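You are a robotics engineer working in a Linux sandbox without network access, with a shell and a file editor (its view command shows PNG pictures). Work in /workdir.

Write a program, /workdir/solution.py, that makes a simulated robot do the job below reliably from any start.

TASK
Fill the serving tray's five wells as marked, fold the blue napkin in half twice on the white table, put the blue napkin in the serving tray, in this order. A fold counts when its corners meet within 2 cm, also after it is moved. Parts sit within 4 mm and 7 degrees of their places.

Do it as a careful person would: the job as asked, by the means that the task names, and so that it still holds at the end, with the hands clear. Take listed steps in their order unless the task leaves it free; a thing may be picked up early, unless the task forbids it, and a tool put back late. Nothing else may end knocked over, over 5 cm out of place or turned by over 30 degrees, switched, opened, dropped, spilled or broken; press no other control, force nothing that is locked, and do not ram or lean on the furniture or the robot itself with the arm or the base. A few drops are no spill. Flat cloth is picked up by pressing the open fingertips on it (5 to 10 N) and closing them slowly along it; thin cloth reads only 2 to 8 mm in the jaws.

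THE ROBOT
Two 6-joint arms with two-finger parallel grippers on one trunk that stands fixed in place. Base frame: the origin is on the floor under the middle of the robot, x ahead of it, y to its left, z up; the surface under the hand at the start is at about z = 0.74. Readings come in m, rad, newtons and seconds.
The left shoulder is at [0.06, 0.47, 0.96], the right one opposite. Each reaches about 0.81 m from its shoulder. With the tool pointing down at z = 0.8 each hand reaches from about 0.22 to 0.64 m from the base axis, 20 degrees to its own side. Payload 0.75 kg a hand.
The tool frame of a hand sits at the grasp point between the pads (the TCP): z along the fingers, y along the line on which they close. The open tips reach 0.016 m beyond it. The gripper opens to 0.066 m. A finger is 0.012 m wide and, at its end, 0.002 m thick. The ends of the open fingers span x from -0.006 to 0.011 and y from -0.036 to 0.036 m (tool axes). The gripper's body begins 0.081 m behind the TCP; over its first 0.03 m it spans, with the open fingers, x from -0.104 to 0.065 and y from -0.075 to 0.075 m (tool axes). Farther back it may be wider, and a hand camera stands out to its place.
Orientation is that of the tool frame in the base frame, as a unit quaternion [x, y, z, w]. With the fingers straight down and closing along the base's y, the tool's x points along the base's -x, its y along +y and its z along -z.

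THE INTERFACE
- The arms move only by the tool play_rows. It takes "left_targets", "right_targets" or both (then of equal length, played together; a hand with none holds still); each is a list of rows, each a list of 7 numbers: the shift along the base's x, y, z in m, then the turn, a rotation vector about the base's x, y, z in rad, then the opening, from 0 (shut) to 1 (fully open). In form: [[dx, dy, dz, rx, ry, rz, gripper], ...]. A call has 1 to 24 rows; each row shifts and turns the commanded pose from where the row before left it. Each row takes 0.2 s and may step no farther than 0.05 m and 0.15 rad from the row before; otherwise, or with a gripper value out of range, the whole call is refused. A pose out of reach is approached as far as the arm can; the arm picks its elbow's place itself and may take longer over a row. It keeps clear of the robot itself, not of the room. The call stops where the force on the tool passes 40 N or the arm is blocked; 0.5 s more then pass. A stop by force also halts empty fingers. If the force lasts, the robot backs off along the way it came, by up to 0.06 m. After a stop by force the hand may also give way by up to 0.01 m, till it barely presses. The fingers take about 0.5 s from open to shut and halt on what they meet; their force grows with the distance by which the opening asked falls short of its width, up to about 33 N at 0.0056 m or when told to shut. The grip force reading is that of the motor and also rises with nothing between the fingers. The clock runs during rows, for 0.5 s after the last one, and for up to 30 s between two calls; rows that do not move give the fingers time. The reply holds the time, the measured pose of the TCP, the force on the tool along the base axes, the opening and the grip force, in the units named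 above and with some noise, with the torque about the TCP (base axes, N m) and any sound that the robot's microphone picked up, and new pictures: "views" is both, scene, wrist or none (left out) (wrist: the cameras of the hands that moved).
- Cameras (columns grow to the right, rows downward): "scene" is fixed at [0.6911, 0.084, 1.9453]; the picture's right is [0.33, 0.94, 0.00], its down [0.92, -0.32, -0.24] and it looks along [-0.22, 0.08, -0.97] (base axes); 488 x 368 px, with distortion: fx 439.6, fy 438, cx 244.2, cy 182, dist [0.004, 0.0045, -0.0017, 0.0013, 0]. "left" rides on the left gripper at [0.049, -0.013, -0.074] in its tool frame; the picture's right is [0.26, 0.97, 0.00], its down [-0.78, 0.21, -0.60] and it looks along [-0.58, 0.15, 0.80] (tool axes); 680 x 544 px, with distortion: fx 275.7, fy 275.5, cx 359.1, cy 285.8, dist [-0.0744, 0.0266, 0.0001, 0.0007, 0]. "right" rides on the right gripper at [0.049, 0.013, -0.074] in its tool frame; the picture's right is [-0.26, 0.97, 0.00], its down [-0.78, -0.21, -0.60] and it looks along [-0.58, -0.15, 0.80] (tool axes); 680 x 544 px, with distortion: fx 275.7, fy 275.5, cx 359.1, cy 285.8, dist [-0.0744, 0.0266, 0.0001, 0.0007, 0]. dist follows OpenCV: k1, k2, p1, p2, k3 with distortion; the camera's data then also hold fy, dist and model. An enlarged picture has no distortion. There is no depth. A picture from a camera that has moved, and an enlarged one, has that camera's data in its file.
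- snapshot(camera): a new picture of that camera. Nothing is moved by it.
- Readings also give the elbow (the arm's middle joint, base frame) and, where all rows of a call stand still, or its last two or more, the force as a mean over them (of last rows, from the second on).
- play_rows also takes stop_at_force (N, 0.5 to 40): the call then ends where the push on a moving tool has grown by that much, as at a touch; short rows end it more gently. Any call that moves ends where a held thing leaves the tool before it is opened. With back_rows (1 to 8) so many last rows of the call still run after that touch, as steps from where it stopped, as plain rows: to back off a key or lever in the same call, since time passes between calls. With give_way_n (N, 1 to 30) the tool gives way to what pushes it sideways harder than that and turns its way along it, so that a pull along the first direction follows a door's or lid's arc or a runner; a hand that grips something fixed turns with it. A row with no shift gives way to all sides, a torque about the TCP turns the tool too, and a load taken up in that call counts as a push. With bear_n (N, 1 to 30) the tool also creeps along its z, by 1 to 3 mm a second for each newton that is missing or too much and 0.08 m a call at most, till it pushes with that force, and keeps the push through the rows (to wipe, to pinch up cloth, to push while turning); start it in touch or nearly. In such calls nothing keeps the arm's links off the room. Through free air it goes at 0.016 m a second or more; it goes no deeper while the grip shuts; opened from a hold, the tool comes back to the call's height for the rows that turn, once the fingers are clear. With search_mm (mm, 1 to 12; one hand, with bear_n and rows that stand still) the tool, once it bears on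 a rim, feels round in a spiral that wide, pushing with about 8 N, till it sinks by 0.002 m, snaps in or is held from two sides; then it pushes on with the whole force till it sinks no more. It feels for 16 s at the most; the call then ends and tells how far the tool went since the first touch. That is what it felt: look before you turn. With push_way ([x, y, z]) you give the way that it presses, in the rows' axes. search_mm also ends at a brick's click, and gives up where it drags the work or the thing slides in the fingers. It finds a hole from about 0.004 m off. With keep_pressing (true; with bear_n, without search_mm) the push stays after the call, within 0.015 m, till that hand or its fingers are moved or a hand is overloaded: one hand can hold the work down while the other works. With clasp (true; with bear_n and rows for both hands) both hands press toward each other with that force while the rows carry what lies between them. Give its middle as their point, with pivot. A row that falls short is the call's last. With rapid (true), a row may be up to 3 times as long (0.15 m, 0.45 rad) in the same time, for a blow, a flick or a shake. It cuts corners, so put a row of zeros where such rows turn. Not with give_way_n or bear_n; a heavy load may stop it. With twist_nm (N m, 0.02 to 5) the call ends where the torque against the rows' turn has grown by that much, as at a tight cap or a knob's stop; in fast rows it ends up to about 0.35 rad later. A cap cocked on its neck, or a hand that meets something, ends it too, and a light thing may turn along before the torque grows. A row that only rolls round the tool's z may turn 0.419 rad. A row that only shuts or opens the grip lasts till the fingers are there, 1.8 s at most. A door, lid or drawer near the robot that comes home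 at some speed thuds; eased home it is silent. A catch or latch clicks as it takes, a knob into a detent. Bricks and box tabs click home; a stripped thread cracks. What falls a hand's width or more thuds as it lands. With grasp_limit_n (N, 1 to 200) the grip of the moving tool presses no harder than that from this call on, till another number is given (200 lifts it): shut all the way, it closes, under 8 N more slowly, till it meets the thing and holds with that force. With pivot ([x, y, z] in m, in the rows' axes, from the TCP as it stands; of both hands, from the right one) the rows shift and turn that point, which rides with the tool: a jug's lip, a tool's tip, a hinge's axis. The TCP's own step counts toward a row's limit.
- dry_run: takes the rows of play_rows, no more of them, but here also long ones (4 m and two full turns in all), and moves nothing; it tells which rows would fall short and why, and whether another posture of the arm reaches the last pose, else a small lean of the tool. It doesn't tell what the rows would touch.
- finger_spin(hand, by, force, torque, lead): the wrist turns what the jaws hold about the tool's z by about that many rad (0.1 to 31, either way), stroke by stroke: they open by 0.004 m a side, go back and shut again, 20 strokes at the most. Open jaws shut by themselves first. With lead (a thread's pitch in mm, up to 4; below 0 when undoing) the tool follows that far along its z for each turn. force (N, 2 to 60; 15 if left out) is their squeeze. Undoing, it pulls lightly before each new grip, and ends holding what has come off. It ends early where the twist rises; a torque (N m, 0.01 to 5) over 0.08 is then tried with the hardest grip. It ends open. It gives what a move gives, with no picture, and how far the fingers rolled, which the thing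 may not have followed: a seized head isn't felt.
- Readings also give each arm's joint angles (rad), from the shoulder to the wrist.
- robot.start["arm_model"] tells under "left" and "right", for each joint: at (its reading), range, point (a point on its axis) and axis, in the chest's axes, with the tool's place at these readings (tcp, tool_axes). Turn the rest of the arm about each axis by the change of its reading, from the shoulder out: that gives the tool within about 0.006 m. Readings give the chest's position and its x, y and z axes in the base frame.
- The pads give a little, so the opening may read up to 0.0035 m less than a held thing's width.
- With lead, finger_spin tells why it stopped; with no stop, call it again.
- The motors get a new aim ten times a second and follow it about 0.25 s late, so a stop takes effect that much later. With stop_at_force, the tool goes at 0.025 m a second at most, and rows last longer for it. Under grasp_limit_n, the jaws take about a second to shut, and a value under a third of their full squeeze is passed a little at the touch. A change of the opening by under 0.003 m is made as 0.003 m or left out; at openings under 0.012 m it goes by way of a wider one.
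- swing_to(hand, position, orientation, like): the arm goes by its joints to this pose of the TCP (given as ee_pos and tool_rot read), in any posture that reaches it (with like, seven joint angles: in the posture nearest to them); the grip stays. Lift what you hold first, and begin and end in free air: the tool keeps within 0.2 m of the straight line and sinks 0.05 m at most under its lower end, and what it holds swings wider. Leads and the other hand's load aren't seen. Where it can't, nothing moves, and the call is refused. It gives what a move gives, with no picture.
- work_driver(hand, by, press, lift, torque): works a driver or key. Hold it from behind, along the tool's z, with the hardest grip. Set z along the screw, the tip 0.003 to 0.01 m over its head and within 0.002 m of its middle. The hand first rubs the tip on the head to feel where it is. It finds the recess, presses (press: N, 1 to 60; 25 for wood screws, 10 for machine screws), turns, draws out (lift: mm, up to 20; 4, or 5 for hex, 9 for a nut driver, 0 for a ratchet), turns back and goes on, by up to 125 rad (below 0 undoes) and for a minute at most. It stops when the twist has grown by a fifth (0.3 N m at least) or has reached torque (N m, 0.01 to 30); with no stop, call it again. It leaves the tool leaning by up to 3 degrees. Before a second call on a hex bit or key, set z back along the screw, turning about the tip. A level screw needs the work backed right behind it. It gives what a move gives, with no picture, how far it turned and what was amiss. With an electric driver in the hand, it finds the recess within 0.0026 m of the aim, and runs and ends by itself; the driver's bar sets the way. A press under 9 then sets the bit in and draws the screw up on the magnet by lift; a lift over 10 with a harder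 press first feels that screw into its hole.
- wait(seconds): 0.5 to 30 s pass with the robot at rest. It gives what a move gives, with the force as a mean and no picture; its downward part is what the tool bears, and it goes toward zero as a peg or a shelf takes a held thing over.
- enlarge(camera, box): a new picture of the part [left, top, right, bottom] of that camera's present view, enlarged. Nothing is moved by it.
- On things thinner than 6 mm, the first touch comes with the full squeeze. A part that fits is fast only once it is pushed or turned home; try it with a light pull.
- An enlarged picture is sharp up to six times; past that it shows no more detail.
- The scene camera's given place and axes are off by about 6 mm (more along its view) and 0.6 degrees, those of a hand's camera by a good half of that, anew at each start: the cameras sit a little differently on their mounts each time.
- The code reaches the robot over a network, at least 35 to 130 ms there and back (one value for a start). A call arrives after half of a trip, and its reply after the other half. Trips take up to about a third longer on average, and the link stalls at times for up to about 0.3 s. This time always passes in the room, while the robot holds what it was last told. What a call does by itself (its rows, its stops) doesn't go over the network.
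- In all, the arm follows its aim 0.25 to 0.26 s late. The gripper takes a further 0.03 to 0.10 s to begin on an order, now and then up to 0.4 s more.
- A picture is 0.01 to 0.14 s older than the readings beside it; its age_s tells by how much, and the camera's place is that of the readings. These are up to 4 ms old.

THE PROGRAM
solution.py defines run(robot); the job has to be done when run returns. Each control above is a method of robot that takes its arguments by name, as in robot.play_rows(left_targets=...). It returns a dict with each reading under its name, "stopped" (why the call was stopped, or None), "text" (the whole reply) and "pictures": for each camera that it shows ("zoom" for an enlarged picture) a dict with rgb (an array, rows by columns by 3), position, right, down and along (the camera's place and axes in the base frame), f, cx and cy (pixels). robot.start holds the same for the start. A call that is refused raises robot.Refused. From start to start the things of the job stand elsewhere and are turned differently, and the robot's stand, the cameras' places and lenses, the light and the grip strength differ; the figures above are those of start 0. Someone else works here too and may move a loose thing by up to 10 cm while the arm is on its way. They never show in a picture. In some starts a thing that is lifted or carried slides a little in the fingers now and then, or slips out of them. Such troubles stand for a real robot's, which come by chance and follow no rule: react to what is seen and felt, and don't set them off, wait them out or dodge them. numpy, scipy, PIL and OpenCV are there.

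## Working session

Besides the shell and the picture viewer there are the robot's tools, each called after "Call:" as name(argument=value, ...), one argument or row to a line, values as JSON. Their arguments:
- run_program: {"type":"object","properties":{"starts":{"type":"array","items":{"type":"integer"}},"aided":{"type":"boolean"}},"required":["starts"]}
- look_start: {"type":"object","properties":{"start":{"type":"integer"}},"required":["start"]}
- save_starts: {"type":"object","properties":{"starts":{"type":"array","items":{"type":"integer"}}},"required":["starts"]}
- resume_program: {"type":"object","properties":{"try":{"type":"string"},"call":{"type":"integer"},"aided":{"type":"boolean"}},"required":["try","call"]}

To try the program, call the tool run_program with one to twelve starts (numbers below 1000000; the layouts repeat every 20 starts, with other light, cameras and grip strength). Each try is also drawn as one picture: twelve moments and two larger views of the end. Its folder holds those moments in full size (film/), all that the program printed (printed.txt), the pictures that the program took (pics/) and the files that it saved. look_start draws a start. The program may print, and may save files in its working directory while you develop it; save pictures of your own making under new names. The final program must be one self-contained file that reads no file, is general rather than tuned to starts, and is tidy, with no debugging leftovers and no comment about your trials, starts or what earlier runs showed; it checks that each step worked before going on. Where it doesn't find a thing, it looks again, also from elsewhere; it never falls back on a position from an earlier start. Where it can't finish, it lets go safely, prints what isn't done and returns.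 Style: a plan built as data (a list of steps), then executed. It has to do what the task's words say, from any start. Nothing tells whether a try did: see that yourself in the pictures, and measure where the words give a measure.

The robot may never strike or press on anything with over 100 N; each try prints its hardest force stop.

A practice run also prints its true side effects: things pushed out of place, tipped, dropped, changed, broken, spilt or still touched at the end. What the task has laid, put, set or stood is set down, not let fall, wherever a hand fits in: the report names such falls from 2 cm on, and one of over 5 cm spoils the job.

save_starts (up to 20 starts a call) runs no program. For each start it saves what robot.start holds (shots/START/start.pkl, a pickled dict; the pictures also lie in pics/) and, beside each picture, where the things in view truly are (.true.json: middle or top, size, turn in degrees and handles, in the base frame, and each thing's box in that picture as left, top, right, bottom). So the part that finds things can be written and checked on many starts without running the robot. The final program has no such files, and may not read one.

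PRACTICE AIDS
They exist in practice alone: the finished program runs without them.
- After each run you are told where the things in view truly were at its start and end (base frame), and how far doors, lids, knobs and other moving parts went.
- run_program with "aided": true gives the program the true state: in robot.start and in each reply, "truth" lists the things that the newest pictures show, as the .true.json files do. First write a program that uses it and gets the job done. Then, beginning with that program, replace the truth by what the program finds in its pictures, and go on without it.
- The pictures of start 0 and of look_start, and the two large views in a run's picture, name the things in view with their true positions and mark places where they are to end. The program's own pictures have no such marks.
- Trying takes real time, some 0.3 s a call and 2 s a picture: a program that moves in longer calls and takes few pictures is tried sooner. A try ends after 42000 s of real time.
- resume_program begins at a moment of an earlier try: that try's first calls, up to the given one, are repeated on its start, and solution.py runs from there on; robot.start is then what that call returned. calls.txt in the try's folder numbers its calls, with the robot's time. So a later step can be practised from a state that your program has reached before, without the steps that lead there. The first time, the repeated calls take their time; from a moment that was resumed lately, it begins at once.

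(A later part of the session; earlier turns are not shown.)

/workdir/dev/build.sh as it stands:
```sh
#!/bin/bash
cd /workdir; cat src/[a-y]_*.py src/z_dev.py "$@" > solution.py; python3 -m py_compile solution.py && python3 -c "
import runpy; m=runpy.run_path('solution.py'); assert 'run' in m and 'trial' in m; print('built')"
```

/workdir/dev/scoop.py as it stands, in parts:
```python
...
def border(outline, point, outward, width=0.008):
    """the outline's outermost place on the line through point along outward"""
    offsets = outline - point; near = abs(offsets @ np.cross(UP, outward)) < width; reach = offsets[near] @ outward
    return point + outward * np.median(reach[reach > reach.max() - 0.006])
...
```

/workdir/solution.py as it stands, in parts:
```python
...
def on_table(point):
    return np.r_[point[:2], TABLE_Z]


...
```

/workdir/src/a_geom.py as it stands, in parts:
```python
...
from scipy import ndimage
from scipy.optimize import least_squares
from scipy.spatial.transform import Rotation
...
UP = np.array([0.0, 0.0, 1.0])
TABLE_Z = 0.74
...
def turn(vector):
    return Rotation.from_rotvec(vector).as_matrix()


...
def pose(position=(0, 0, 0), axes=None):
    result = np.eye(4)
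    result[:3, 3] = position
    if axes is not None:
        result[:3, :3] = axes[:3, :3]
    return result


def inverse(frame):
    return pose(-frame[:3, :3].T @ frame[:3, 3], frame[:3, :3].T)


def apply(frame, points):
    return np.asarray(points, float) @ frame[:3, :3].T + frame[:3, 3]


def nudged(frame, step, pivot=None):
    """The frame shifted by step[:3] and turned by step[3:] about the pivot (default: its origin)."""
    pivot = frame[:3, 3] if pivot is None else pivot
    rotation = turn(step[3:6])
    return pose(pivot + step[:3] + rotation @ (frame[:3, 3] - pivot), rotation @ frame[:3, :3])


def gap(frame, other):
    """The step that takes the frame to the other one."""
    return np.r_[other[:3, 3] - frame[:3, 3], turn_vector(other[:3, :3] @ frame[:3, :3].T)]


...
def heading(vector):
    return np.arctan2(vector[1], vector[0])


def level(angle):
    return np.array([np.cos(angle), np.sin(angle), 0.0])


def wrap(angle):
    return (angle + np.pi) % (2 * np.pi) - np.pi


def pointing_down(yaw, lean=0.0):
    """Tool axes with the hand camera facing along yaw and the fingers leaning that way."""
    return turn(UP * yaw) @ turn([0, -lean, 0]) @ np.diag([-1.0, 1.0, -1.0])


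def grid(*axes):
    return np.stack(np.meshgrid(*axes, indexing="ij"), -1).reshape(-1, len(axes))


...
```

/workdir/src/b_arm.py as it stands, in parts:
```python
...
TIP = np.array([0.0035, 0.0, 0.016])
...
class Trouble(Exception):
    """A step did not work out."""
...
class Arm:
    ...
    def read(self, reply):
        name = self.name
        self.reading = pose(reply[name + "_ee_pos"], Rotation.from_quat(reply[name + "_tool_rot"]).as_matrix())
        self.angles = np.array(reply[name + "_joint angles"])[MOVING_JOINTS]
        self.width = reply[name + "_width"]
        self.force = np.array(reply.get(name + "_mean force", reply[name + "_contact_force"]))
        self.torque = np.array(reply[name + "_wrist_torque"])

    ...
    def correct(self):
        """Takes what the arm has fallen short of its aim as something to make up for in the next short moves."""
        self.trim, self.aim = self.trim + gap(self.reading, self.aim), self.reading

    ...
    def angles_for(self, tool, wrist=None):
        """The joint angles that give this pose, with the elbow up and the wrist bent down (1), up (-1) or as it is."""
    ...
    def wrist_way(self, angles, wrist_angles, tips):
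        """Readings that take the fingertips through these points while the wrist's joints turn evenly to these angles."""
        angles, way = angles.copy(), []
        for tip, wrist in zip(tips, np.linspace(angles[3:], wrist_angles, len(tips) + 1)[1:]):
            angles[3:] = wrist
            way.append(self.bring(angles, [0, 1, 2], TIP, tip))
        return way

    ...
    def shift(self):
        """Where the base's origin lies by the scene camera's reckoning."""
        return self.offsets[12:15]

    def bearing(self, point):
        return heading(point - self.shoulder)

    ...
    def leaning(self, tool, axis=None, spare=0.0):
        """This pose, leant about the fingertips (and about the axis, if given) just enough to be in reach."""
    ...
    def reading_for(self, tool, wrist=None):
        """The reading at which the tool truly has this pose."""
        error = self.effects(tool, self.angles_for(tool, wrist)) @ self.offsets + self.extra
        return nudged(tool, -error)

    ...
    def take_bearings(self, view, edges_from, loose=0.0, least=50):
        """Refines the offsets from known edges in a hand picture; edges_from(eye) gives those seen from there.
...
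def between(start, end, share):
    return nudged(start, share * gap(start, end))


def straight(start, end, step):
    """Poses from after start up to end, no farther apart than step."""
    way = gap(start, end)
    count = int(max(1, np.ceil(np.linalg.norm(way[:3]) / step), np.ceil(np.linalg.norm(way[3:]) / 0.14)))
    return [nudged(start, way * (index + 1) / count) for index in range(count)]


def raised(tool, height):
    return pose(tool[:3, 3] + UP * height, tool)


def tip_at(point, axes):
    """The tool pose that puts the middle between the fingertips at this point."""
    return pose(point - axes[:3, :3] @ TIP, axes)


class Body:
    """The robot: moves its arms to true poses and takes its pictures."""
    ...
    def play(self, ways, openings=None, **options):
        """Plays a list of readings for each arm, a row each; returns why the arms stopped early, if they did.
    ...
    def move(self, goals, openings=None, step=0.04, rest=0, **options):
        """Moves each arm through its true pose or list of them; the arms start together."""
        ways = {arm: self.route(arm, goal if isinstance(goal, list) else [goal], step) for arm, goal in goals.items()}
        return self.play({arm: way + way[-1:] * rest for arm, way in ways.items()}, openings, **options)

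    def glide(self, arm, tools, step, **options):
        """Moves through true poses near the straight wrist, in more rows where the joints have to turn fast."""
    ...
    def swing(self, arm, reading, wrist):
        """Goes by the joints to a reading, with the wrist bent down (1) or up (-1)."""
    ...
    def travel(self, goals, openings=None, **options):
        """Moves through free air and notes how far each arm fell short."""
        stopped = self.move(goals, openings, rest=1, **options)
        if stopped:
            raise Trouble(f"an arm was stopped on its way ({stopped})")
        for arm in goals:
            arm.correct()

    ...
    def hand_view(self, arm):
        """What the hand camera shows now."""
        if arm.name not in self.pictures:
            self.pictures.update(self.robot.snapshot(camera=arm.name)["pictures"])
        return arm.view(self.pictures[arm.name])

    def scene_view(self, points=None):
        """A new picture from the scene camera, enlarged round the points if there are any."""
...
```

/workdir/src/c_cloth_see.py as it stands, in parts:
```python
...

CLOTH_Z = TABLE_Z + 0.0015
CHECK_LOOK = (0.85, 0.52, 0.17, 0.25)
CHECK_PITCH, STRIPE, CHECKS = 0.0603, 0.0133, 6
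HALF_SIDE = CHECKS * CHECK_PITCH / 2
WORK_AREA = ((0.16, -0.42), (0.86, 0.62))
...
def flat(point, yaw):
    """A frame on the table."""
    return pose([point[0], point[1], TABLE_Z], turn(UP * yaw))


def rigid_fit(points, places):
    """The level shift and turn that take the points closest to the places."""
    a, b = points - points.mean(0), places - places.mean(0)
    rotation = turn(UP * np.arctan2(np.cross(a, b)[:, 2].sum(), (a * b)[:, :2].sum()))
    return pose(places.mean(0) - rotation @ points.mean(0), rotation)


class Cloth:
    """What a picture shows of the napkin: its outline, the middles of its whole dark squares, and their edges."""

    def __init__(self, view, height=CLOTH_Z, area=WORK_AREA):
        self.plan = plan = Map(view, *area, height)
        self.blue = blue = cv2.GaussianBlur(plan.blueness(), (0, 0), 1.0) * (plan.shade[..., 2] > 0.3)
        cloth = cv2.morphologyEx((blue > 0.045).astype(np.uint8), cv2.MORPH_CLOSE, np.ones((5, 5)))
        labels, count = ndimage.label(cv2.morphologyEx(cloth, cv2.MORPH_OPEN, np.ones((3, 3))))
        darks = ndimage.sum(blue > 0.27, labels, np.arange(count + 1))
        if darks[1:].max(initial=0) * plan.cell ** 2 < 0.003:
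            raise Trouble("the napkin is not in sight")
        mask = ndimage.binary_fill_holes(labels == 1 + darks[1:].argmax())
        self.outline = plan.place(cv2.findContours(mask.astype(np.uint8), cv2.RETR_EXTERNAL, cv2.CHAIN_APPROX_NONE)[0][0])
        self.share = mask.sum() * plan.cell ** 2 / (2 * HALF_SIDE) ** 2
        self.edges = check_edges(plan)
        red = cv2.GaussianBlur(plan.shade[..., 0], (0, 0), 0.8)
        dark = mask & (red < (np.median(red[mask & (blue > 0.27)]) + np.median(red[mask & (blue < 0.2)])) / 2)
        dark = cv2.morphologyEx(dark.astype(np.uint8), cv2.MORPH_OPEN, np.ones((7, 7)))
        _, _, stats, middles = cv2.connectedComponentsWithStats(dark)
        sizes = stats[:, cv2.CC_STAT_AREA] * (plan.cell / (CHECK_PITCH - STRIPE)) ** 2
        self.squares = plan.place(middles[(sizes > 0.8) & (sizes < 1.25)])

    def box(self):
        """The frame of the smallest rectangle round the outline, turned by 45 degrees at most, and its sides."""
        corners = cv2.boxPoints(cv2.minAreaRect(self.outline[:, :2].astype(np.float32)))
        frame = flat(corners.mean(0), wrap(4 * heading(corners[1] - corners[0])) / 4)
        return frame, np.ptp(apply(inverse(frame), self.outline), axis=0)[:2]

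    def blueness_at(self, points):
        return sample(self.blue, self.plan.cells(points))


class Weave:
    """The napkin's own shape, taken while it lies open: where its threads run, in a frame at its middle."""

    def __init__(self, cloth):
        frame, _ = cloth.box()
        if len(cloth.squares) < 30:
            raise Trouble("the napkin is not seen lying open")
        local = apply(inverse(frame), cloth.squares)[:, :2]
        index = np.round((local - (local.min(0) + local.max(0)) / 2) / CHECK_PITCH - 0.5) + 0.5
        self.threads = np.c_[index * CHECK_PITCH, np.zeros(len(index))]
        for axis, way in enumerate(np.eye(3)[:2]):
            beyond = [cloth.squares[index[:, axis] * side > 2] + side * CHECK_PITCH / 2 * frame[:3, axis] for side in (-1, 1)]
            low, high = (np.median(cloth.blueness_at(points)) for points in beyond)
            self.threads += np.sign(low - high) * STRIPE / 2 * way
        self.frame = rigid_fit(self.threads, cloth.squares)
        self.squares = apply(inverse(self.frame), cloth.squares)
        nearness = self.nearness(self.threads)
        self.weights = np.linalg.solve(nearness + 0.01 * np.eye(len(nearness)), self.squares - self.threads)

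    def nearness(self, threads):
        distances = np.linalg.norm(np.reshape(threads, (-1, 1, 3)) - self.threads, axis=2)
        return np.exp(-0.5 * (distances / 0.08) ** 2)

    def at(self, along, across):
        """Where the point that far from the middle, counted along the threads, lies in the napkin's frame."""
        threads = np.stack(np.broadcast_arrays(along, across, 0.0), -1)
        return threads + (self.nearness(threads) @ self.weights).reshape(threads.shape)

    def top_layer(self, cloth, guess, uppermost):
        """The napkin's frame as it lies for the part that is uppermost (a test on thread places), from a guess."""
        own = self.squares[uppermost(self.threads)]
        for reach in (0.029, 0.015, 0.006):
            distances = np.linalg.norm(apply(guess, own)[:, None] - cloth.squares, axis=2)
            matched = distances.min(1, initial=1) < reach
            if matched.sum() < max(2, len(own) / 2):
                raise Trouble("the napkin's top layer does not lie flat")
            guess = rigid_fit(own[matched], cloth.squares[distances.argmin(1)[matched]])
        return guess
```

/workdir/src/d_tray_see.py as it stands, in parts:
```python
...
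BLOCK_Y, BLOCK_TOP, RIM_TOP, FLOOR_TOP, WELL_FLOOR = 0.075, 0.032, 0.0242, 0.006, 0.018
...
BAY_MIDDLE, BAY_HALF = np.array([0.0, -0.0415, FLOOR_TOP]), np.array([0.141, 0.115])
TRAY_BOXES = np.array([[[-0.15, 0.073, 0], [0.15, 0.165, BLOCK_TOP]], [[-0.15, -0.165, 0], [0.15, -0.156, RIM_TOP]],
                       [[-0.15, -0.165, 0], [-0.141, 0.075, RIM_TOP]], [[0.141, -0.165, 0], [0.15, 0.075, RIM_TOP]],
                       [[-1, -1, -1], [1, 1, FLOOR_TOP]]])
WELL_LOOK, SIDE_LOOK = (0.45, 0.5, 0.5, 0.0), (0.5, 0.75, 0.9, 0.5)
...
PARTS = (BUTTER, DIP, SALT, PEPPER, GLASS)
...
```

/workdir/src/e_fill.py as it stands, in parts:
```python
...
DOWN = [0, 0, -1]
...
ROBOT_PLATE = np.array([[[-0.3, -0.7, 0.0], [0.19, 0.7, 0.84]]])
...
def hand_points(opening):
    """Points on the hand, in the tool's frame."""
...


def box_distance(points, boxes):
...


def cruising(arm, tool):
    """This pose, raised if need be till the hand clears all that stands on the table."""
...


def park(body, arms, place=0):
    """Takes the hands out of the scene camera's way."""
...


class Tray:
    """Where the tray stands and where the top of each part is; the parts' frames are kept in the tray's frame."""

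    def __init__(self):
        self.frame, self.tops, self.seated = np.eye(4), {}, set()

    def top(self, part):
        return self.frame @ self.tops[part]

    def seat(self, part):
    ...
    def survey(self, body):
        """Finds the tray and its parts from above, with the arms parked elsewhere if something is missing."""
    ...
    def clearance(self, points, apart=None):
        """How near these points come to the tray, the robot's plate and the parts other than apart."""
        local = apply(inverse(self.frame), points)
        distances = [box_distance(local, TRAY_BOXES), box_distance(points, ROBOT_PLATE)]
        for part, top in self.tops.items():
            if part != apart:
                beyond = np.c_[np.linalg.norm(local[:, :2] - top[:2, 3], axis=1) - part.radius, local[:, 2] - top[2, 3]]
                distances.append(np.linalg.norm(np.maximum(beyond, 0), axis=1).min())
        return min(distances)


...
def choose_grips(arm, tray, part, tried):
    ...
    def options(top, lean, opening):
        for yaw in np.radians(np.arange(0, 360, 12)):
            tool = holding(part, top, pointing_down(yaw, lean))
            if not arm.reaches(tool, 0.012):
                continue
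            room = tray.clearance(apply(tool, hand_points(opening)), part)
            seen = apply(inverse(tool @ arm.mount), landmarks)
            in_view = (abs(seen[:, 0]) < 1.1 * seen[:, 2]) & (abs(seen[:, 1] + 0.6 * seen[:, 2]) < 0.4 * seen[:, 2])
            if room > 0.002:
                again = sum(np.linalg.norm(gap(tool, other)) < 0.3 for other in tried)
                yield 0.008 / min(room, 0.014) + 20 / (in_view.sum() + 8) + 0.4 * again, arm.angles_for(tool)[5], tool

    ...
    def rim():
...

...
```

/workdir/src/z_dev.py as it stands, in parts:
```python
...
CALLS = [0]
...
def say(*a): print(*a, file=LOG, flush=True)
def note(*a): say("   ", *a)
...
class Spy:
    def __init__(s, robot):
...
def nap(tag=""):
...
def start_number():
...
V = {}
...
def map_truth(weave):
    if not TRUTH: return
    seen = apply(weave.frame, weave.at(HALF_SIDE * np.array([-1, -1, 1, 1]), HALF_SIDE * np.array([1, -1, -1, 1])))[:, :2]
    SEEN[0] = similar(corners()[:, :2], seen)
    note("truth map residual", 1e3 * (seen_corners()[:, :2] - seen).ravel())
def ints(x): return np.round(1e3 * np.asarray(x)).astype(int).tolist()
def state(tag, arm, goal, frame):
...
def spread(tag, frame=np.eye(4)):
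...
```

```bash
cd /workdir && cp -r src dev/src_032 && python3 - <<'EOF'
import re
p='src/c_cloth_see.py'; s=open(p).read()
s=s.replace('''    def __init__(self, cloth):
        frame, _ = cloth.box()
        if len(cloth.squares) < 30:''','''    def __init__(self):
        self.frame, self.threads, self.squares, self.weights = np.eye(4), None, None, None

    def learn(self, cloth):
        frame, _ = cloth.box()
        if len(cloth.squares) < 30:''')
s=s.replace('''    """The napkin's own shape, taken while it lies open: where its threads run, in a frame at its middle."""
''','''    """The napkin's own shape, taken while it lies open: where its threads run, in a frame at its middle.

    Once it is folded, the frame is that of the layer which was last seen on top.
    """
''')
s=s.replace('''    def at(self, along, across):
        """Where the point that far from the middle, counted along the threads, lies in the napkin's frame."""
        threads = np.stack(np.broadcast_arrays(along, across, 0.0), -1)
        return threads + (self.nearness(threads) @ self.weights).reshape(threads.shape)

    def top_layer(self, cloth, guess, uppermost):
        """The napkin's frame as it lies for the part that is uppermost (a test on thread places), from a guess."""
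''','''    def at(self, along, across):
        """Where the point lies that is that far from the middle, counted along the threads."""
        threads = np.stack(np.broadcast_arrays(along, across, 0.0), -1)
        return on_table(apply(self.frame, threads + (self.nearness(threads) @ self.weights).reshape(threads.shape)))

    def follow(self, cloth, guess, uppermost):
        """Finds the frame of the part that is uppermost (a test on thread places), from a guess."""
''')
s=s.replace('''            guess = rigid_fit(own[matched], cloth.squares[distances.argmin(1)[matched]])
        return guess''','''            guess = rigid_fit(own[matched], cloth.squares[distances.argmin(1)[matched]])
        self.frame = guess''')
s=s.replace('''def rigid_fit(points, places):''','''def on_table(points):
    return points * [1, 1, 0] + UP * TABLE_Z


def rigid_fit(points, places):''')
s=s.replace('''    def blueness_at(self, points):''','''    def border(self, point, outward, width=0.015):
        """The outline's outermost place on the line through the point."""
        offsets = self.outline - point
        reach = offsets[abs(offsets @ np.cross(UP, outward)) < width] @ outward
        if not len(reach):
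            raise Trouble("the napkin's border is hidden")
        return point + outward * np.median(reach[reach > reach.max() - 0.006])

    def blueness_at(self, points):''')
s=s.replace('''CLOTH_Z = TABLE_Z + 0.0015
''','').replace("def __init__(self, view, height=CLOTH_Z, area=WORK_AREA):","def __init__(self, view, height, area):")
s+='''

def see_napkin(body, height):
    """The napkin in an enlarged scene picture, taken to lie at this height over the table."""
    outline = Cloth(body.scene_view(), TABLE_Z + height, WORK_AREA).outline[:, :2]
    middle, half = (outline.min(0) + outline.max(0)) / 2, np.maximum(np.ptp(outline, axis=0) / 2 + 0.04, 0.2)
    view = body.scene_view(grid(*np.transpose([middle - half, middle + half]), [TABLE_Z]))
    return Cloth(view, TABLE_Z + height, (middle - half - 0.05, middle + half + 0.05))
'''
open(p,'w').write(s)

p='src/e_fill.py'; s=open(p).read()
s=s.replace('''        """How near these points come to the tray, the robot's plate and the parts other than apart."""''','''        """How near these points come to the tray and the parts other than apart."""''')
s=s.replace("distances = [box_distance(local, TRAY_BOXES), box_distance(points, ROBOT_PLATE)]","distances = [box_distance(local, TRAY_BOXES)]")
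s=s.replace('''            room = tray.clearance(apply(tool, hand_points(opening)), part)
''','''            points = apply(tool, hand_points(opening))
            room = min(tray.clearance(points, part), box_distance(points, ROBOT_PLATE))
''')
open(p,'w').write(s)
p='src/d_tray_see.py'; s=open(p).read()
s=s.replace("[[-1, -1, -1], [1, 1, FLOOR_TOP]]])","[[-0.15, -0.165, 0], [0.15, 0.165, FLOOR_TOP]]])")
open(p,'w').write(s)
p='src/a_geom.py'; s=open(p).read()
s=s.replace("from scipy.optimize import least_squares","from scipy.interpolate import CubicHermiteSpline\nfrom scipy.optimize import least_squares")
open(p,'w').write(s)
EOF
cat > src/f_fold.py <<'EOF'


# ---------------------------------------------------------------- taking hold of cloth

# A pinch: the tool's pose as the open fingertips meet the table, and how far the hand shifts while they shut.
Pinch = namedtuple("Pinch", "tool opening sweep")
X, Y = np.eye(3)[:2]
THINNEST_HOLD = 0.0011


def astride(arm, point, yaw, opening):
    """A pinch in which both fingers gather the cloth toward the point between them."""
    tool = tip_at(point, pointing_down(yaw))
    return Pinch(arm.leaning(tool, tool[:3, 1], 0.012), opening, np.zeros(3))


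def nip(anchor, outward, opening, lean=0.0):
    """A pinch in which one finger stays on the cloth at the anchor and the other one sweeps the border up against it."""
    axes = pointing_down(heading(outward) - np.pi / 2, lean)
    middle = on_table(anchor) + outward * opening / 2 + UP * 0.006 * np.sin(lean)
    return Pinch(tip_at(middle, axes), opening, -outward * opening / 2)


def backed_off(arm, tool):
    return arm.leaning(raised(tool @ pose(-0.05 * UP), 0.045), tool[:3, 1], 0.006)


def press(body, edges, pinches, force, hover, **options):
    """Presses the open fingertips on the cloth; False if the hand cameras do not find its edges where they were."""
    body.travel({arm: [cruising(arm, arm.tool), backed_off(arm, each.tool)] for arm, each in pinches.items()},
                {arm: each.opening for arm, each in pinches.items()}, views="wrist")
    goals = {}
    for arm, each in pinches.items():
        if arm.take_bearings(body.hand_view(arm), lambda eye: edges) is None:
            return False
        out = level(arm.bearing(each.tool[:3, 3]))
        give = np.r_[-(0.0015 + 0.00045 * force) * out, 0.016 * np.cross(UP, out)]
        goals[arm] = raised(nudged(each.tool, give, apply(each.tool, TIP)), hover)
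    body.travel(goals)
    body.play({arm: [arm.reading_for(goal)] * (6 + int(hover / 0.003)) for arm, goal in goals.items()},
              bear_n=force, push_way=DOWN, views="wrist", **options)
    for arm, each in pinches.items(): note("pressed", arm.name, 1e3 * (apply(arm.tool, TIP) - apply(each.tool, TIP)), np.degrees(gap(each.tool, arm.tool)[3:]))
    return True


def lift_off(body, arms):
    body.move({arm: [raised(arm.tool, 0.025), backed_off(arm, arm.tool)] for arm in arms}, step=0.025)


def pinch(body, edges, pinches, force, hover):
    """Shuts the pressed fingertips along the cloth; False, with the cloth smoothed again, if one has caught nothing."""
    def sweep(shares):
        widths = {arm: np.r_[np.linspace(each.opening, 0.013, 11), np.zeros(4)][shares] for arm, each in pinches.items()}
        ways = {arm: [pose(arm.aim[:3, 3] + each.sweep * (arm.opening - width) / each.opening, arm.aim) for width in widths[arm]]
                for arm, each in pinches.items()}
        body.play(ways, widths, bear_n=force, push_way=DOWN, views="wrist")

    if not press(body, edges, pinches, force, hover):
        return False
    sweep(np.arange(1, 15))
    for arm, each in pinches.items(): note("closed", arm.name, 1e3 * (apply(arm.tool, TIP) - apply(each.tool, TIP) - each.sweep), "WIDTH", round(1e3 * arm.width, 1))
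    nap("closed")
    missed = [arm for arm in pinches if arm.width < THINNEST_HOLD]
    if missed:
        lift_off(body, missed)
        pinches = {arm: each for arm, each in pinches.items() if arm not in missed}
        if pinches:
            sweep(np.arange(10, -1, -1))
            lift_off(body, pinches)
    return not missed


def check_hold(arms):
    if min(arm.width for arm in arms) < THINNEST_HOLD:
        raise Trouble("the napkin has slipped out of the fingers")


def let_go(body, arm, outward, opening):
    """Opens the hand so that the finger on the cloth's side stays and the held tail can fall outward; then lifts it."""
    apart = arm.tool[:3, 1] * np.sign(arm.tool[:3, 1] @ outward)
    widths = np.linspace(0.014, opening, 4)
    tools = [pose(arm.tool[:3, 3] + apart * width / 2, arm.tool) for width in widths]
    body.play({arm: [arm.reading_for(tool) for tool in tools]}, {arm: widths}, views="wrist")
    nap("opened")
    body.move({arm: [arm.leaning(raised(tools[-1], height), spare=0.004) for height in (0.03, 0.08)]}, step=0.02, views="wrist")


# ---------------------------------------------------------------- the first fold

CREASE_X, HANGING = 0.364, 0.1575
SCOOP_WAYS = np.radians([-42, -50, -86])
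SCOOP_LEAN, SCOOP_OPENING, HOLD_LEAN = np.radians(57), 0.055, np.radians(47)


def scooping(tip, way, lean, opening):
    """The tool with one finger under the other and the lower one's tip at this point, leant along the heading way."""
    tilt = turn(np.cross(level(way), UP) * lean)
    return tip_at(tip + tilt @ level(way) * opening / 2, tilt @ pointing_down(way - np.pi / 2))


def lower_tip(arm):
    return apply(arm.tool, TIP - Y * arm.width / 2)


def draw_clear(body, tray, cloth):
    """Draws the open napkin to the right if it lies too near the tray for the left hand; True if it lay clear."""
    arm, (frame, _) = body.right, cloth.box()
    side = cloth.border(frame[:3, 3], frame[:3, 1])
    hand = apply(astride(body.left, side - 0.024 * frame[:3, 1], heading(-frame[:3, 1]), 0.05).tool, hand_points(0.05))
    for way in np.arange(0, 0.12, 0.01):
        if min(tray.clearance(points - way * Y) for points in (hand, cloth.outline)) > 0.018 + 0.015 * (way > 0):
            break
    note("draw clear", way)
    hold = astride(arm, cloth.border(frame[:3, 3], -frame[:3, 1]) + 0.035 * frame[:3, 1], heading(frame[:3, 1]), 0.062)
    if way and press(body, cloth.edges, {arm: hold}, 4, 0.01):
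        body.play({arm: straight(arm.aim, pose(arm.aim[:3, 3] - (way + 0.008) * Y, arm.aim), 0.006)}, bear_n=4, push_way=DOWN)
        lift_off(body, [arm])
    return not way


def take_sides(body, tray, weave):
    """Pinches the open napkin at the middles of its left and right side; returns the two pinches."""
    left, right = body.left, body.right
    for attempt in range(5):
        park(body, body.arms.values(), attempt % 2)
        try:
            cloth = see_napkin(body, 0.0015)
            if attempt < 3 and not draw_clear(body, tray, cloth):
                continue
            weave.learn(cloth); map_truth(weave)
        except Trouble:
            continue
        points = {left: weave.at(V["shift"], HALF_SIDE - 0.024), right: weave.at(0, 0.018 - HALF_SIDE)}
        line = points[left] - points[right]
        pinches = {arm: astride(arm, point, heading(line * arm.hand), 0.047) for arm, point in points.items()}
        if pinch(body, cloth.edges, pinches, 4, 0.01):
            return pinches
    raise Trouble("the open napkin is not found or not caught")


def crease_end(arm, tray):
    """How far to the left the folded napkin can be held, with room for the hand to lie low along its end."""
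    points = np.r_[hand_points(SCOOP_OPENING), arm.wrist + grid(*[[-0.04, 0, 0.04]] * 3)]
    places = [(0, -0.005, SCOOP_WAYS[0]), *[(ahead, 0.015, SCOOP_WAYS[1]) for ahead in (0.04, 0.085)],
              *[(0.13, 0.022, way) for way in np.linspace(*SCOOP_WAYS[1:], 4)]]
    hands = np.concatenate([apply(scooping(np.array([CREASE_X + ahead, aside, TABLE_Z + 0.004]), way, SCOOP_LEAN, SCOOP_OPENING), points)
                            for ahead, aside, way in places])
    return next((y for y in np.arange(0.045, -0.04, -0.005) if tray.clearance(hands + y * Y) > 0.012), -0.04)


def fold_once(body, tray, weave):
    """Hangs the napkin by the middles of its sides and lays it down doubled, with the crease toward the robot.

    The left hand turns its wrist over on the way, and stays with its lower finger under the crease's end.
    """
    left, right = body.left, body.right
    spots = {arm: each.tool for arm, each in take_sides(body, tray, weave).items()}
    origin = flat(apply(spots[left], TIP), heading(apply(spots[left], TIP) - apply(spots[right], TIP)) - np.pi / 2)
    left_y = crease_end(left, tray); note("left_y", left_y)

    def hands(frame):
        return {arm: arm.leaning(frame @ inverse(origin) @ spot, spare=0.012) for arm, spot in spots.items()}

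    def above(ahead, height, roll=0.0):
        return pose([CREASE_X + ahead, left_y, TABLE_Z + height] + left.shift * [1, 1, 0], turn(-Y * roll))

    body.travel({arm: raised(arm.tool, 0.04) for arm in spots}, step=0.02)
    run = 1.18 * HANGING + 0.03
    top, start = pose(origin[:3, 3] - 0.02 * X + UP * (HANGING + 0.024), origin), above(run, HANGING + 0.024, 0.13)
    poses = [hands(frame) for frame in [between(origin, top, 0.5), top] + [between(top, start, k / 4) for k in range(1, 5)]]
    body.move({arm: [each[arm] for each in poses] for arm in spots}, step=0.025, rest=2, views="wrist")
    nap("hanging")
    check_hold(spots)
    frames = [start]
    for frame in (above(run / 2 + 0.015, HANGING / 2 + 0.02, 0.2), above(0.03, 0.018, 0.26), above(0, 0.009, 0.26)):
        frames += straight(frames[-1], frame, 0.018)
    poses = [hands(frame) for frame in frames]
    tips = np.array([apply(each[left], TIP) for each in poses])
    last = left.reading_for(scooping(tips[-1], SCOOP_WAYS[0], np.radians(44), 0), -1)
    tips += np.linspace(apply(left.aim, TIP) - tips[0], apply(last, TIP) - tips[-1], len(tips))
    wrist = left.angles_for(last, -1)[3:]
    way = left.wrist_way(left.angles_for(left.aim), [wrist[0], 0.2, wrist[2]], [tips[0]] * 10)
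    body.play({left: way + way[-1:]})
    over = left.wrist_way(left.angles_for(way[-1], 1), [wrist[0], -0.2, wrist[2]], [tips[0]] * 2)[-1]
    body.swing(left, over, -1)
    way = left.wrist_way(left.angles_for(over, -1), wrist, tips[1:])
    body.play({left: way + way[-1:], right: [right.reading_for(each[right]) for each in poses[1:]]}, views="wrist")
    nap("laid")
    check_hold(spots)
    if left.angles[4] > 0:
        raise Trouble("the left wrist did not stay turned over")
    body.move({right: raised(right.tool, 0.003)}, {right: 0.02}, rest=1)
    away = [hands(above(*place))[right] for place in ((-0.022, 0.02, 0.13), (-0.03, 0.05), (-0.02, 0.1))]
    body.move({right: away}, step=0.025)
    strip = see_strip(body, weave)
    spread("fold1", weave.frame)
    sides = apply(inverse(weave.frame), [strip.border(weave.at(0.06, y), way * weave.frame[:3, 0]) for y in (-0.14, 0.1) for way in (-1, 1)])
    note("sides", ints(sides[:, 0]))
    if np.ptp(sides[:, 0]) > HALF_SIDE + 0.035:
        raise Trouble("the corners of the first fold do not meet")


def see_strip(body, weave):
    """Looks at the napkin folded once, with the right hand out of the way, and finds the frame of its upper layer."""
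    for place in (0, 1):
        park(body, [body.right], place)
        try:
            strip = see_napkin(body, 0.0035)
            frame, sides = strip.box()
            weave.follow(strip, frame @ pose([sides[0] / 2 - HALF_SIDE - 0.004, 0, 0]), lambda threads: threads[:, 0] > 0.05)
            return strip
        except Trouble:
            if place:
                raise


def flat_edges(strip, weave, left_end):
    """The edges of the upper layer's squares where it lies flat, up to this far to the left."""
    local = apply(inverse(weave.frame), strip.edges.points)
    return strip.edges[(local[:, 0] > 0.04) & (local[:, 1] < left_end)]


# ---------------------------------------------------------------- the second fold

def take_open_corner(body, tray, weave):
    """Slides the left hand's lower finger along under the strip's end and shuts on both layers near the open corner.

    The right hand holds the strip down meanwhile.
    """
    arm, opening = body.left, SCOOP_OPENING
    for attempt in range(3):
        strip = see_strip(body, weave)
        pin = astride(body.right, weave.at(0.1, 0.005), heading(weave.frame[:3, 1]), 0.06)
        if not V["pin"] or press(body, flat_edges(strip, weave, 0.13), {body.right: pin}, V["pin"], 0.012, keep_pressing=True):
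            break
    frame = weave.frame
    first, (plough, last) = SCOOP_WAYS[0], SCOOP_WAYS[1:] + heading(frame[:3, 0])
    start = lower_tip(arm)
    low = on_table(start) + UP * V["low"] + 0.006 * level(first)
    goal = weave.at(HALF_SIDE - V["from"], HALF_SIDE - V["depth"]) + UP * V["low"]
    state("pinned", arm, low, frame)
    shares = np.linspace(0.2, 1, 5)
    tools = [scooping(start + (low - start) * share, first, np.radians(44 + 13 * share ** 2), opening * share) for share in shares]
    body.play({arm: [arm.reading_for(tool) for tool in tools + tools[-1:]]}, {arm: [0.0, *np.maximum(opening * shares, 0.013)]}, views="wrist")
    state("open", arm, low, frame)
    arm.correct()
    turned = low + 0.3 * (goal - low) + 0.35 * frame[:3, 1] * ((goal - low) @ frame[:3, 1])
    tools = [scooping(low + share * (turned - low), first + share * (plough - first), SCOOP_LEAN, opening) for share in shares]
    body.glide(arm, tools + [scooping(tip, plough, SCOOP_LEAN, opening) for tip in ((turned + goal) / 2, goal)], 0.008, views="wrist")
    state("slid", arm, goal, frame)
    body.glide(arm, [scooping(goal, way, SCOOP_LEAN, opening) for way in np.linspace(plough, last, 8)[1:]], 0.01, views="wrist")
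    state("round", arm, goal, frame)
    widths, shares = [*np.linspace(opening, 0.013, 5)[1:], 0.0, 0.0, 0.0], [0.3, 0.55, 0.8, 1, 1, 1, 1]
    tools = [scooping(goal + UP * share * (0.011 - V["low"]), last, SCOOP_LEAN + share * (HOLD_LEAN - SCOOP_LEAN), width)
             for share, width in zip(shares, widths)]
    body.play({arm: [arm.reading_for(tool) for tool in tools]}, {arm: widths}, views="wrist")
    state("shut", arm, goal, frame)
    if V["pin"]: lift_off(body, [body.right])
    check_hold([arm])


def take_closed_corner(body, weave):
    """Nips the crease's left end with the right hand; returns the strip, and where the nipped place lay."""
    for depth in V["deep"] + np.array([0, 0.006, 0.012]):
        strip = see_strip(body, weave)
        across, along = weave.frame[:3, 0], weave.frame[:3, 1]
        anchor = strip.border(weave.at(0, HALF_SIDE - 0.045), -across) + V["across"] * across + (0.045 - depth) * along
        state("seen", body.left, weave.at(HALF_SIDE, HALF_SIDE), weave.frame)
        hold = nip(anchor, level(heading(along) + np.radians(32)), depth + 0.023, np.radians(44))
        if pinch(body, flat_edges(strip, weave, 0.12), {body.right: hold}, 3, 0.016):
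            return anchor
    raise Trouble("the napkin's closed corner is not caught")


def fold_again(body, tray, weave):
    """Lifts the strip's left end by both corners, draws the strip along, and lays that end over on the other one."""
    left, right = body.left, body.right
    tips = {right: take_closed_corner(body, weave), left: on_table(apply(left.tool, TIP))}
    across = weave.frame[:3, 0]
    held = weave.at(HALF_SIDE, HALF_SIDE) - tips[left]; note("held", ints(held @ weave.frame[:3, :3]))
    origin = flat(tips[left], heading(across))
    holds = {arm: inverse(origin) @ tip_at(tip + (arm is right) * 0.002 * across, arm.tool) for arm, tip in tips.items()}

    def carry(frames, step, **options):
        body.travel({arm: [arm.leaning(frame @ hold, spare=0.004) for frame in frames] for arm, hold in holds.items()}, step=step, **options)
        hands(body)
        check_hold(holds)

    def laid(back, height):
        return flat(weave.at(HALF_SIDE, -HALF_SIDE), heading(weave.frame[:3, 0])) @ pose([-held @ across, V["tail"] + back, height])

    carry([origin @ pose([0, 0, 0.05])], 0.02, views="wrist")
    top = pose([origin[0, 3], 0.14 + left.shift[1], TABLE_Z + 0.19])
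    carry([origin @ pose([0, 0.01, 0.11]), top], 0.025, views="wrist")
    drawn = see_napkin(body, 0.0035)
    end = drawn.outline[drawn.outline[:, 1] < drawn.outline[:, 1].min() + 0.06]
    guess = flat([end[:, 0].max() - HALF_SIDE - 0.003, end[:, 1].min() + HALF_SIDE + 0.005], 0.0)
    weave.follow(drawn, guess, lambda threads: (threads[:, 0] > 0.05) & (threads[:, 1] < -0.06))
    state("drawn", left, weave.at(HALF_SIDE, -HALF_SIDE), weave.frame)
    carry([top @ pose([0, -0.045, -0.012]), laid(0.075, 0.115), laid(0.035, 0.07)], 0.02)
    carry([laid(0.012, 0.033), laid(0, 0.014)], 0.012, views="both")
    state("laid", left, weave.at(HALF_SIDE, -HALF_SIDE), weave.frame)
    let_go(body, right, -weave.frame[:3, 1], V["open_r"])
    park(body, [right])
    let_go(body, left, -weave.frame[:3, 1], 0.046)
    spread("left off", weave.frame)
    body.move({left: left.leaning(top @ holds[left], spare=0.004)})
    body.swing(left, left.reading_for(pose([0.36, 0.25, 1.0], pointing_down(-1.6)), 1), 1)
    under = weave.at(np.array([0, HALF_SIDE]), -HALF_SIDE)
    see_square(body, weave, 0.0)
    misses = weave.at(np.array([0, -HALF_SIDE]), HALF_SIDE) - under
    say("FOLD2 misses closed, open", ints(misses[:, :2]))
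    if np.linalg.norm(misses, axis=1).max() > 0.035:
        raise Trouble("the corners of the second fold do not meet")


def see_square(body, weave, floor):
    """Looks at the napkin folded twice, with the hands out of the way, and finds the frame of its upper layer."""
    for place in (0, 1):
        park(body, body.arms.values(), place)
        try:
            square = see_napkin(body, floor + 0.007)
            frame, sides = square.box()
            guess = frame @ pose([sides[0] / 2 - HALF_SIDE - 0.005, HALF_SIDE + 0.005 - sides[1] / 2, 0], turn(np.pi * UP))
            weave.follow(square, guess, lambda threads: (threads[:, 0] < -0.05) & (threads[:, 1] > 0.05))
            return square
        except Trouble as t:
            note("see_square", t)
            if place:
                raise
EOF
cat > src/g_carry.py <<'EOF'


# ---------------------------------------------------------------- laying the napkin in the tray

SPINE_HOLD, TOWED_LENGTH = 0.04, 0.135


def towing(start, end):
    """Frames for a hand that tows a flat thing from lying behind the frame start to lying behind the frame end."""
    tails = [apply(start, -TOWED_LENGTH * Y), apply(end, -(TOWED_LENGTH + 0.06) * Y)]
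    length = np.linalg.norm(tails[1] - tails[0])
    curve = CubicHermiteSpline([0, length], tails, [start[:3, 1], end[:3, 1]])
    frames = [flat(curve(way), heading(curve(way, 1)) - np.pi / 2) @ pose(TOWED_LENGTH * Y) for way in np.arange(0.006, length, 0.012)]
    return frames + straight(frames[-1], end, 0.012)


def towing_heights(tray, frames):
    """How high the napkin's leading edge has to be at each frame to pass over the rim and the parts."""
    ways = np.r_[0, np.cumsum(np.linalg.norm(np.diff([frame[:3, 3] for frame in frames], axis=0), axis=1))]
    needs = np.full(len(frames), 0.062)
    for index, frame in enumerate(frames):
        for part in tray.tops:
            aside, ahead, height = apply(inverse(frame), tray.top(part)[:3, 3])
            if abs(aside) < 0.095 + part.radius and abs(ahead) < 0.025 + part.radius:
                needs[index] = max(needs[index], height + 0.04)
    heights = (needs - 0.7 * abs(ways - ways[:, None])).max(1)
    return np.minimum(heights, np.minimum(0.035 + 1.2 * ways, FLOOR_TOP + 0.012 + 0.9 * (ways[-1] - ways)))


def bay_frame(tray):
    """The frame of the napkin's place in the tray, with y along the side of the tray that runs to the left."""
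    middle, yaw = apply(tray.frame, BAY_MIDDLE), heading(tray.frame[:3, 0])
    frame = flat(middle, wrap(4 * yaw) / 4)
    if tray.frame[:3, 1] @ frame[:3, 1] < -0.7:
        return flat(middle + 0.025 * tray.frame[:3, 0], wrap(4 * yaw) / 4)
    return frame


def lay_in_tray(body, tray, weave):
    """Nips the folded napkin by its spine, lifts that over the rim and tows the rest after it into the tray."""
    arm = body.left
    for attempt in range(3):
        tray.survey(body)
        square = see_square(body, weave, 0.0); spread("before carry", weave.frame)
        frame, sides = square.box(); note("stack", ints(frame[:2, 3]), ints(sides), np.degrees(heading(frame[:3, 0])))
        ahead = -weave.frame[:3, 1]
        anchor = square.border(frame[:3, 3], ahead, 0.03) - (SPINE_HOLD + 0.005 * attempt) * ahead
        hold = nip(anchor, ahead, 0.058 + 0.003 * attempt)
        hold = hold._replace(tool=arm.leaning(hold.tool, hold.tool[:3, 1], 0.012))
        if pinch(body, square.edges[(square.edges.points - anchor) @ ahead < -0.01], {arm: hold}, 4, 0.022):
            break
    else:
        raise Trouble("the folded napkin is not caught")
    start = flat(apply(arm.tool, TIP), heading(ahead) - np.pi / 2)
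    frames = towing(start, bay_frame(tray) @ pose(Y * ((anchor - frame[:3, 3]) @ ahead + V["more"])))
    tools = [arm.leaning(tip_at(apply(each, UP * height), each @ pose(axes=pointing_down(0))), spare=0.008)
             for each, height in zip(frames, towing_heights(tray, frames))]
    note("room", round(1e3 * min(tray.clearance(apply(tool, hand_points(0))) for tool in tools[:-3])), ints(towing_heights(tray, frames)))
    tools = [raised(arm.tool, 0.02)] + tools
    for way in np.array_split(np.arange(len(tools)), 4):
        body.travel({arm: [tools[index] for index in way]}, step=0.02, views="both"); spread("towing")
        check_hold([arm])
    let_go(body, arm, frames[-1][:3, 1], 0.045)


def check_tray(body, tray, weave):
    """Looks whether the parts are still in their wells and the napkin lies flat within the rim."""
    tray.survey(body)
    square = see_square(body, weave, FLOOR_TOP); spread("END", weave.frame)
    local = apply(inverse(tray.frame), square.outline) - BAY_MIDDLE
    say("FINAL seated", len(tray.seated), "margins", ints(BAY_HALF + local.min(0)[:2]), ints(BAY_HALF - local.max(0)[:2]), "sides", ints(square.box()[1]))
    if len(tray.seated) < len(PARTS):
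        raise Trouble("a part has left its well")
    if (abs(local[:, :2]) - BAY_HALF).max() > 0.015:
        raise Trouble("the napkin lies over the tray's rim")


# ---------------------------------------------------------------- the plan

Step = namedtuple("Step", "what action things")


def make_plan():
    weave = Weave()
    return [Step("find the tray and its parts", get_bearings, ()),
            *[Step(f"stand the {part.name} in its well", fill_well, (part,)) for part in PARTS],
            Step("fold the napkin in half", fold_once, (weave,)),
            Step("take the folded napkin's open corner", take_open_corner, (weave,)),
            Step("fold the napkin in half again", fold_again, (weave,)),
            Step("lay the napkin in the tray", lay_in_tray, (weave,)),
            Step("check the filled tray", check_tray, (weave,))]
EOF
python3 - <<'EOF'
p='/workdir/src/z_dev.py'; s=open(p).read()
s=s.replace("seen = apply(weave.frame, weave.at(HALF_SIDE * np.array([-1, -1, 1, 1]), HALF_SIDE * np.array([1, -1, -1, 1])))[:, :2]","seen = weave.at(HALF_SIDE * np.array([-1, -1, 1, 1]), HALF_SIDE * np.array([1, -1, -1, 1]))[:, :2]")
open(p,'w').write(s)
EOF
cat > dev/e17.py <<'EOF'
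STARTS = [0, 1, 3, 4, 6, 7, 9, 10, 14, 17, 18, 19]
def trial(robot):
    s = start_number(); body = Body(Spy(robot)); k = STARTS.index(s % 20); tray = Tray()
    V.update({"shift": (0.0, -0.003)[k % 2], "pin": (3, 3, 5, 3, 3, 0)[k % 6], "low": (0.005, 0.007, 0.005, 0.007, 0.005, 0.004)[k % 6], "from": 0.042, "depth": 0.023,
              "deep": (0.026, 0.031)[k // 2 % 2], "across": (0.016, 0.02)[k // 4 % 2], "tail": 0.034, "open_r": 0.044, "more": 0.005})
    say("VARIANT", V)
    for step in make_plan():
        say("STEP", step.what, CALLS[0])
        try: step.action(body, tray, *step.things)
        except Trouble as t:
            if step.action is not fill_well: raise
            say("TROUBLE", t)
    say("DONE")
EOF
dev/build.sh dev/e17.py
```

```text
built
```

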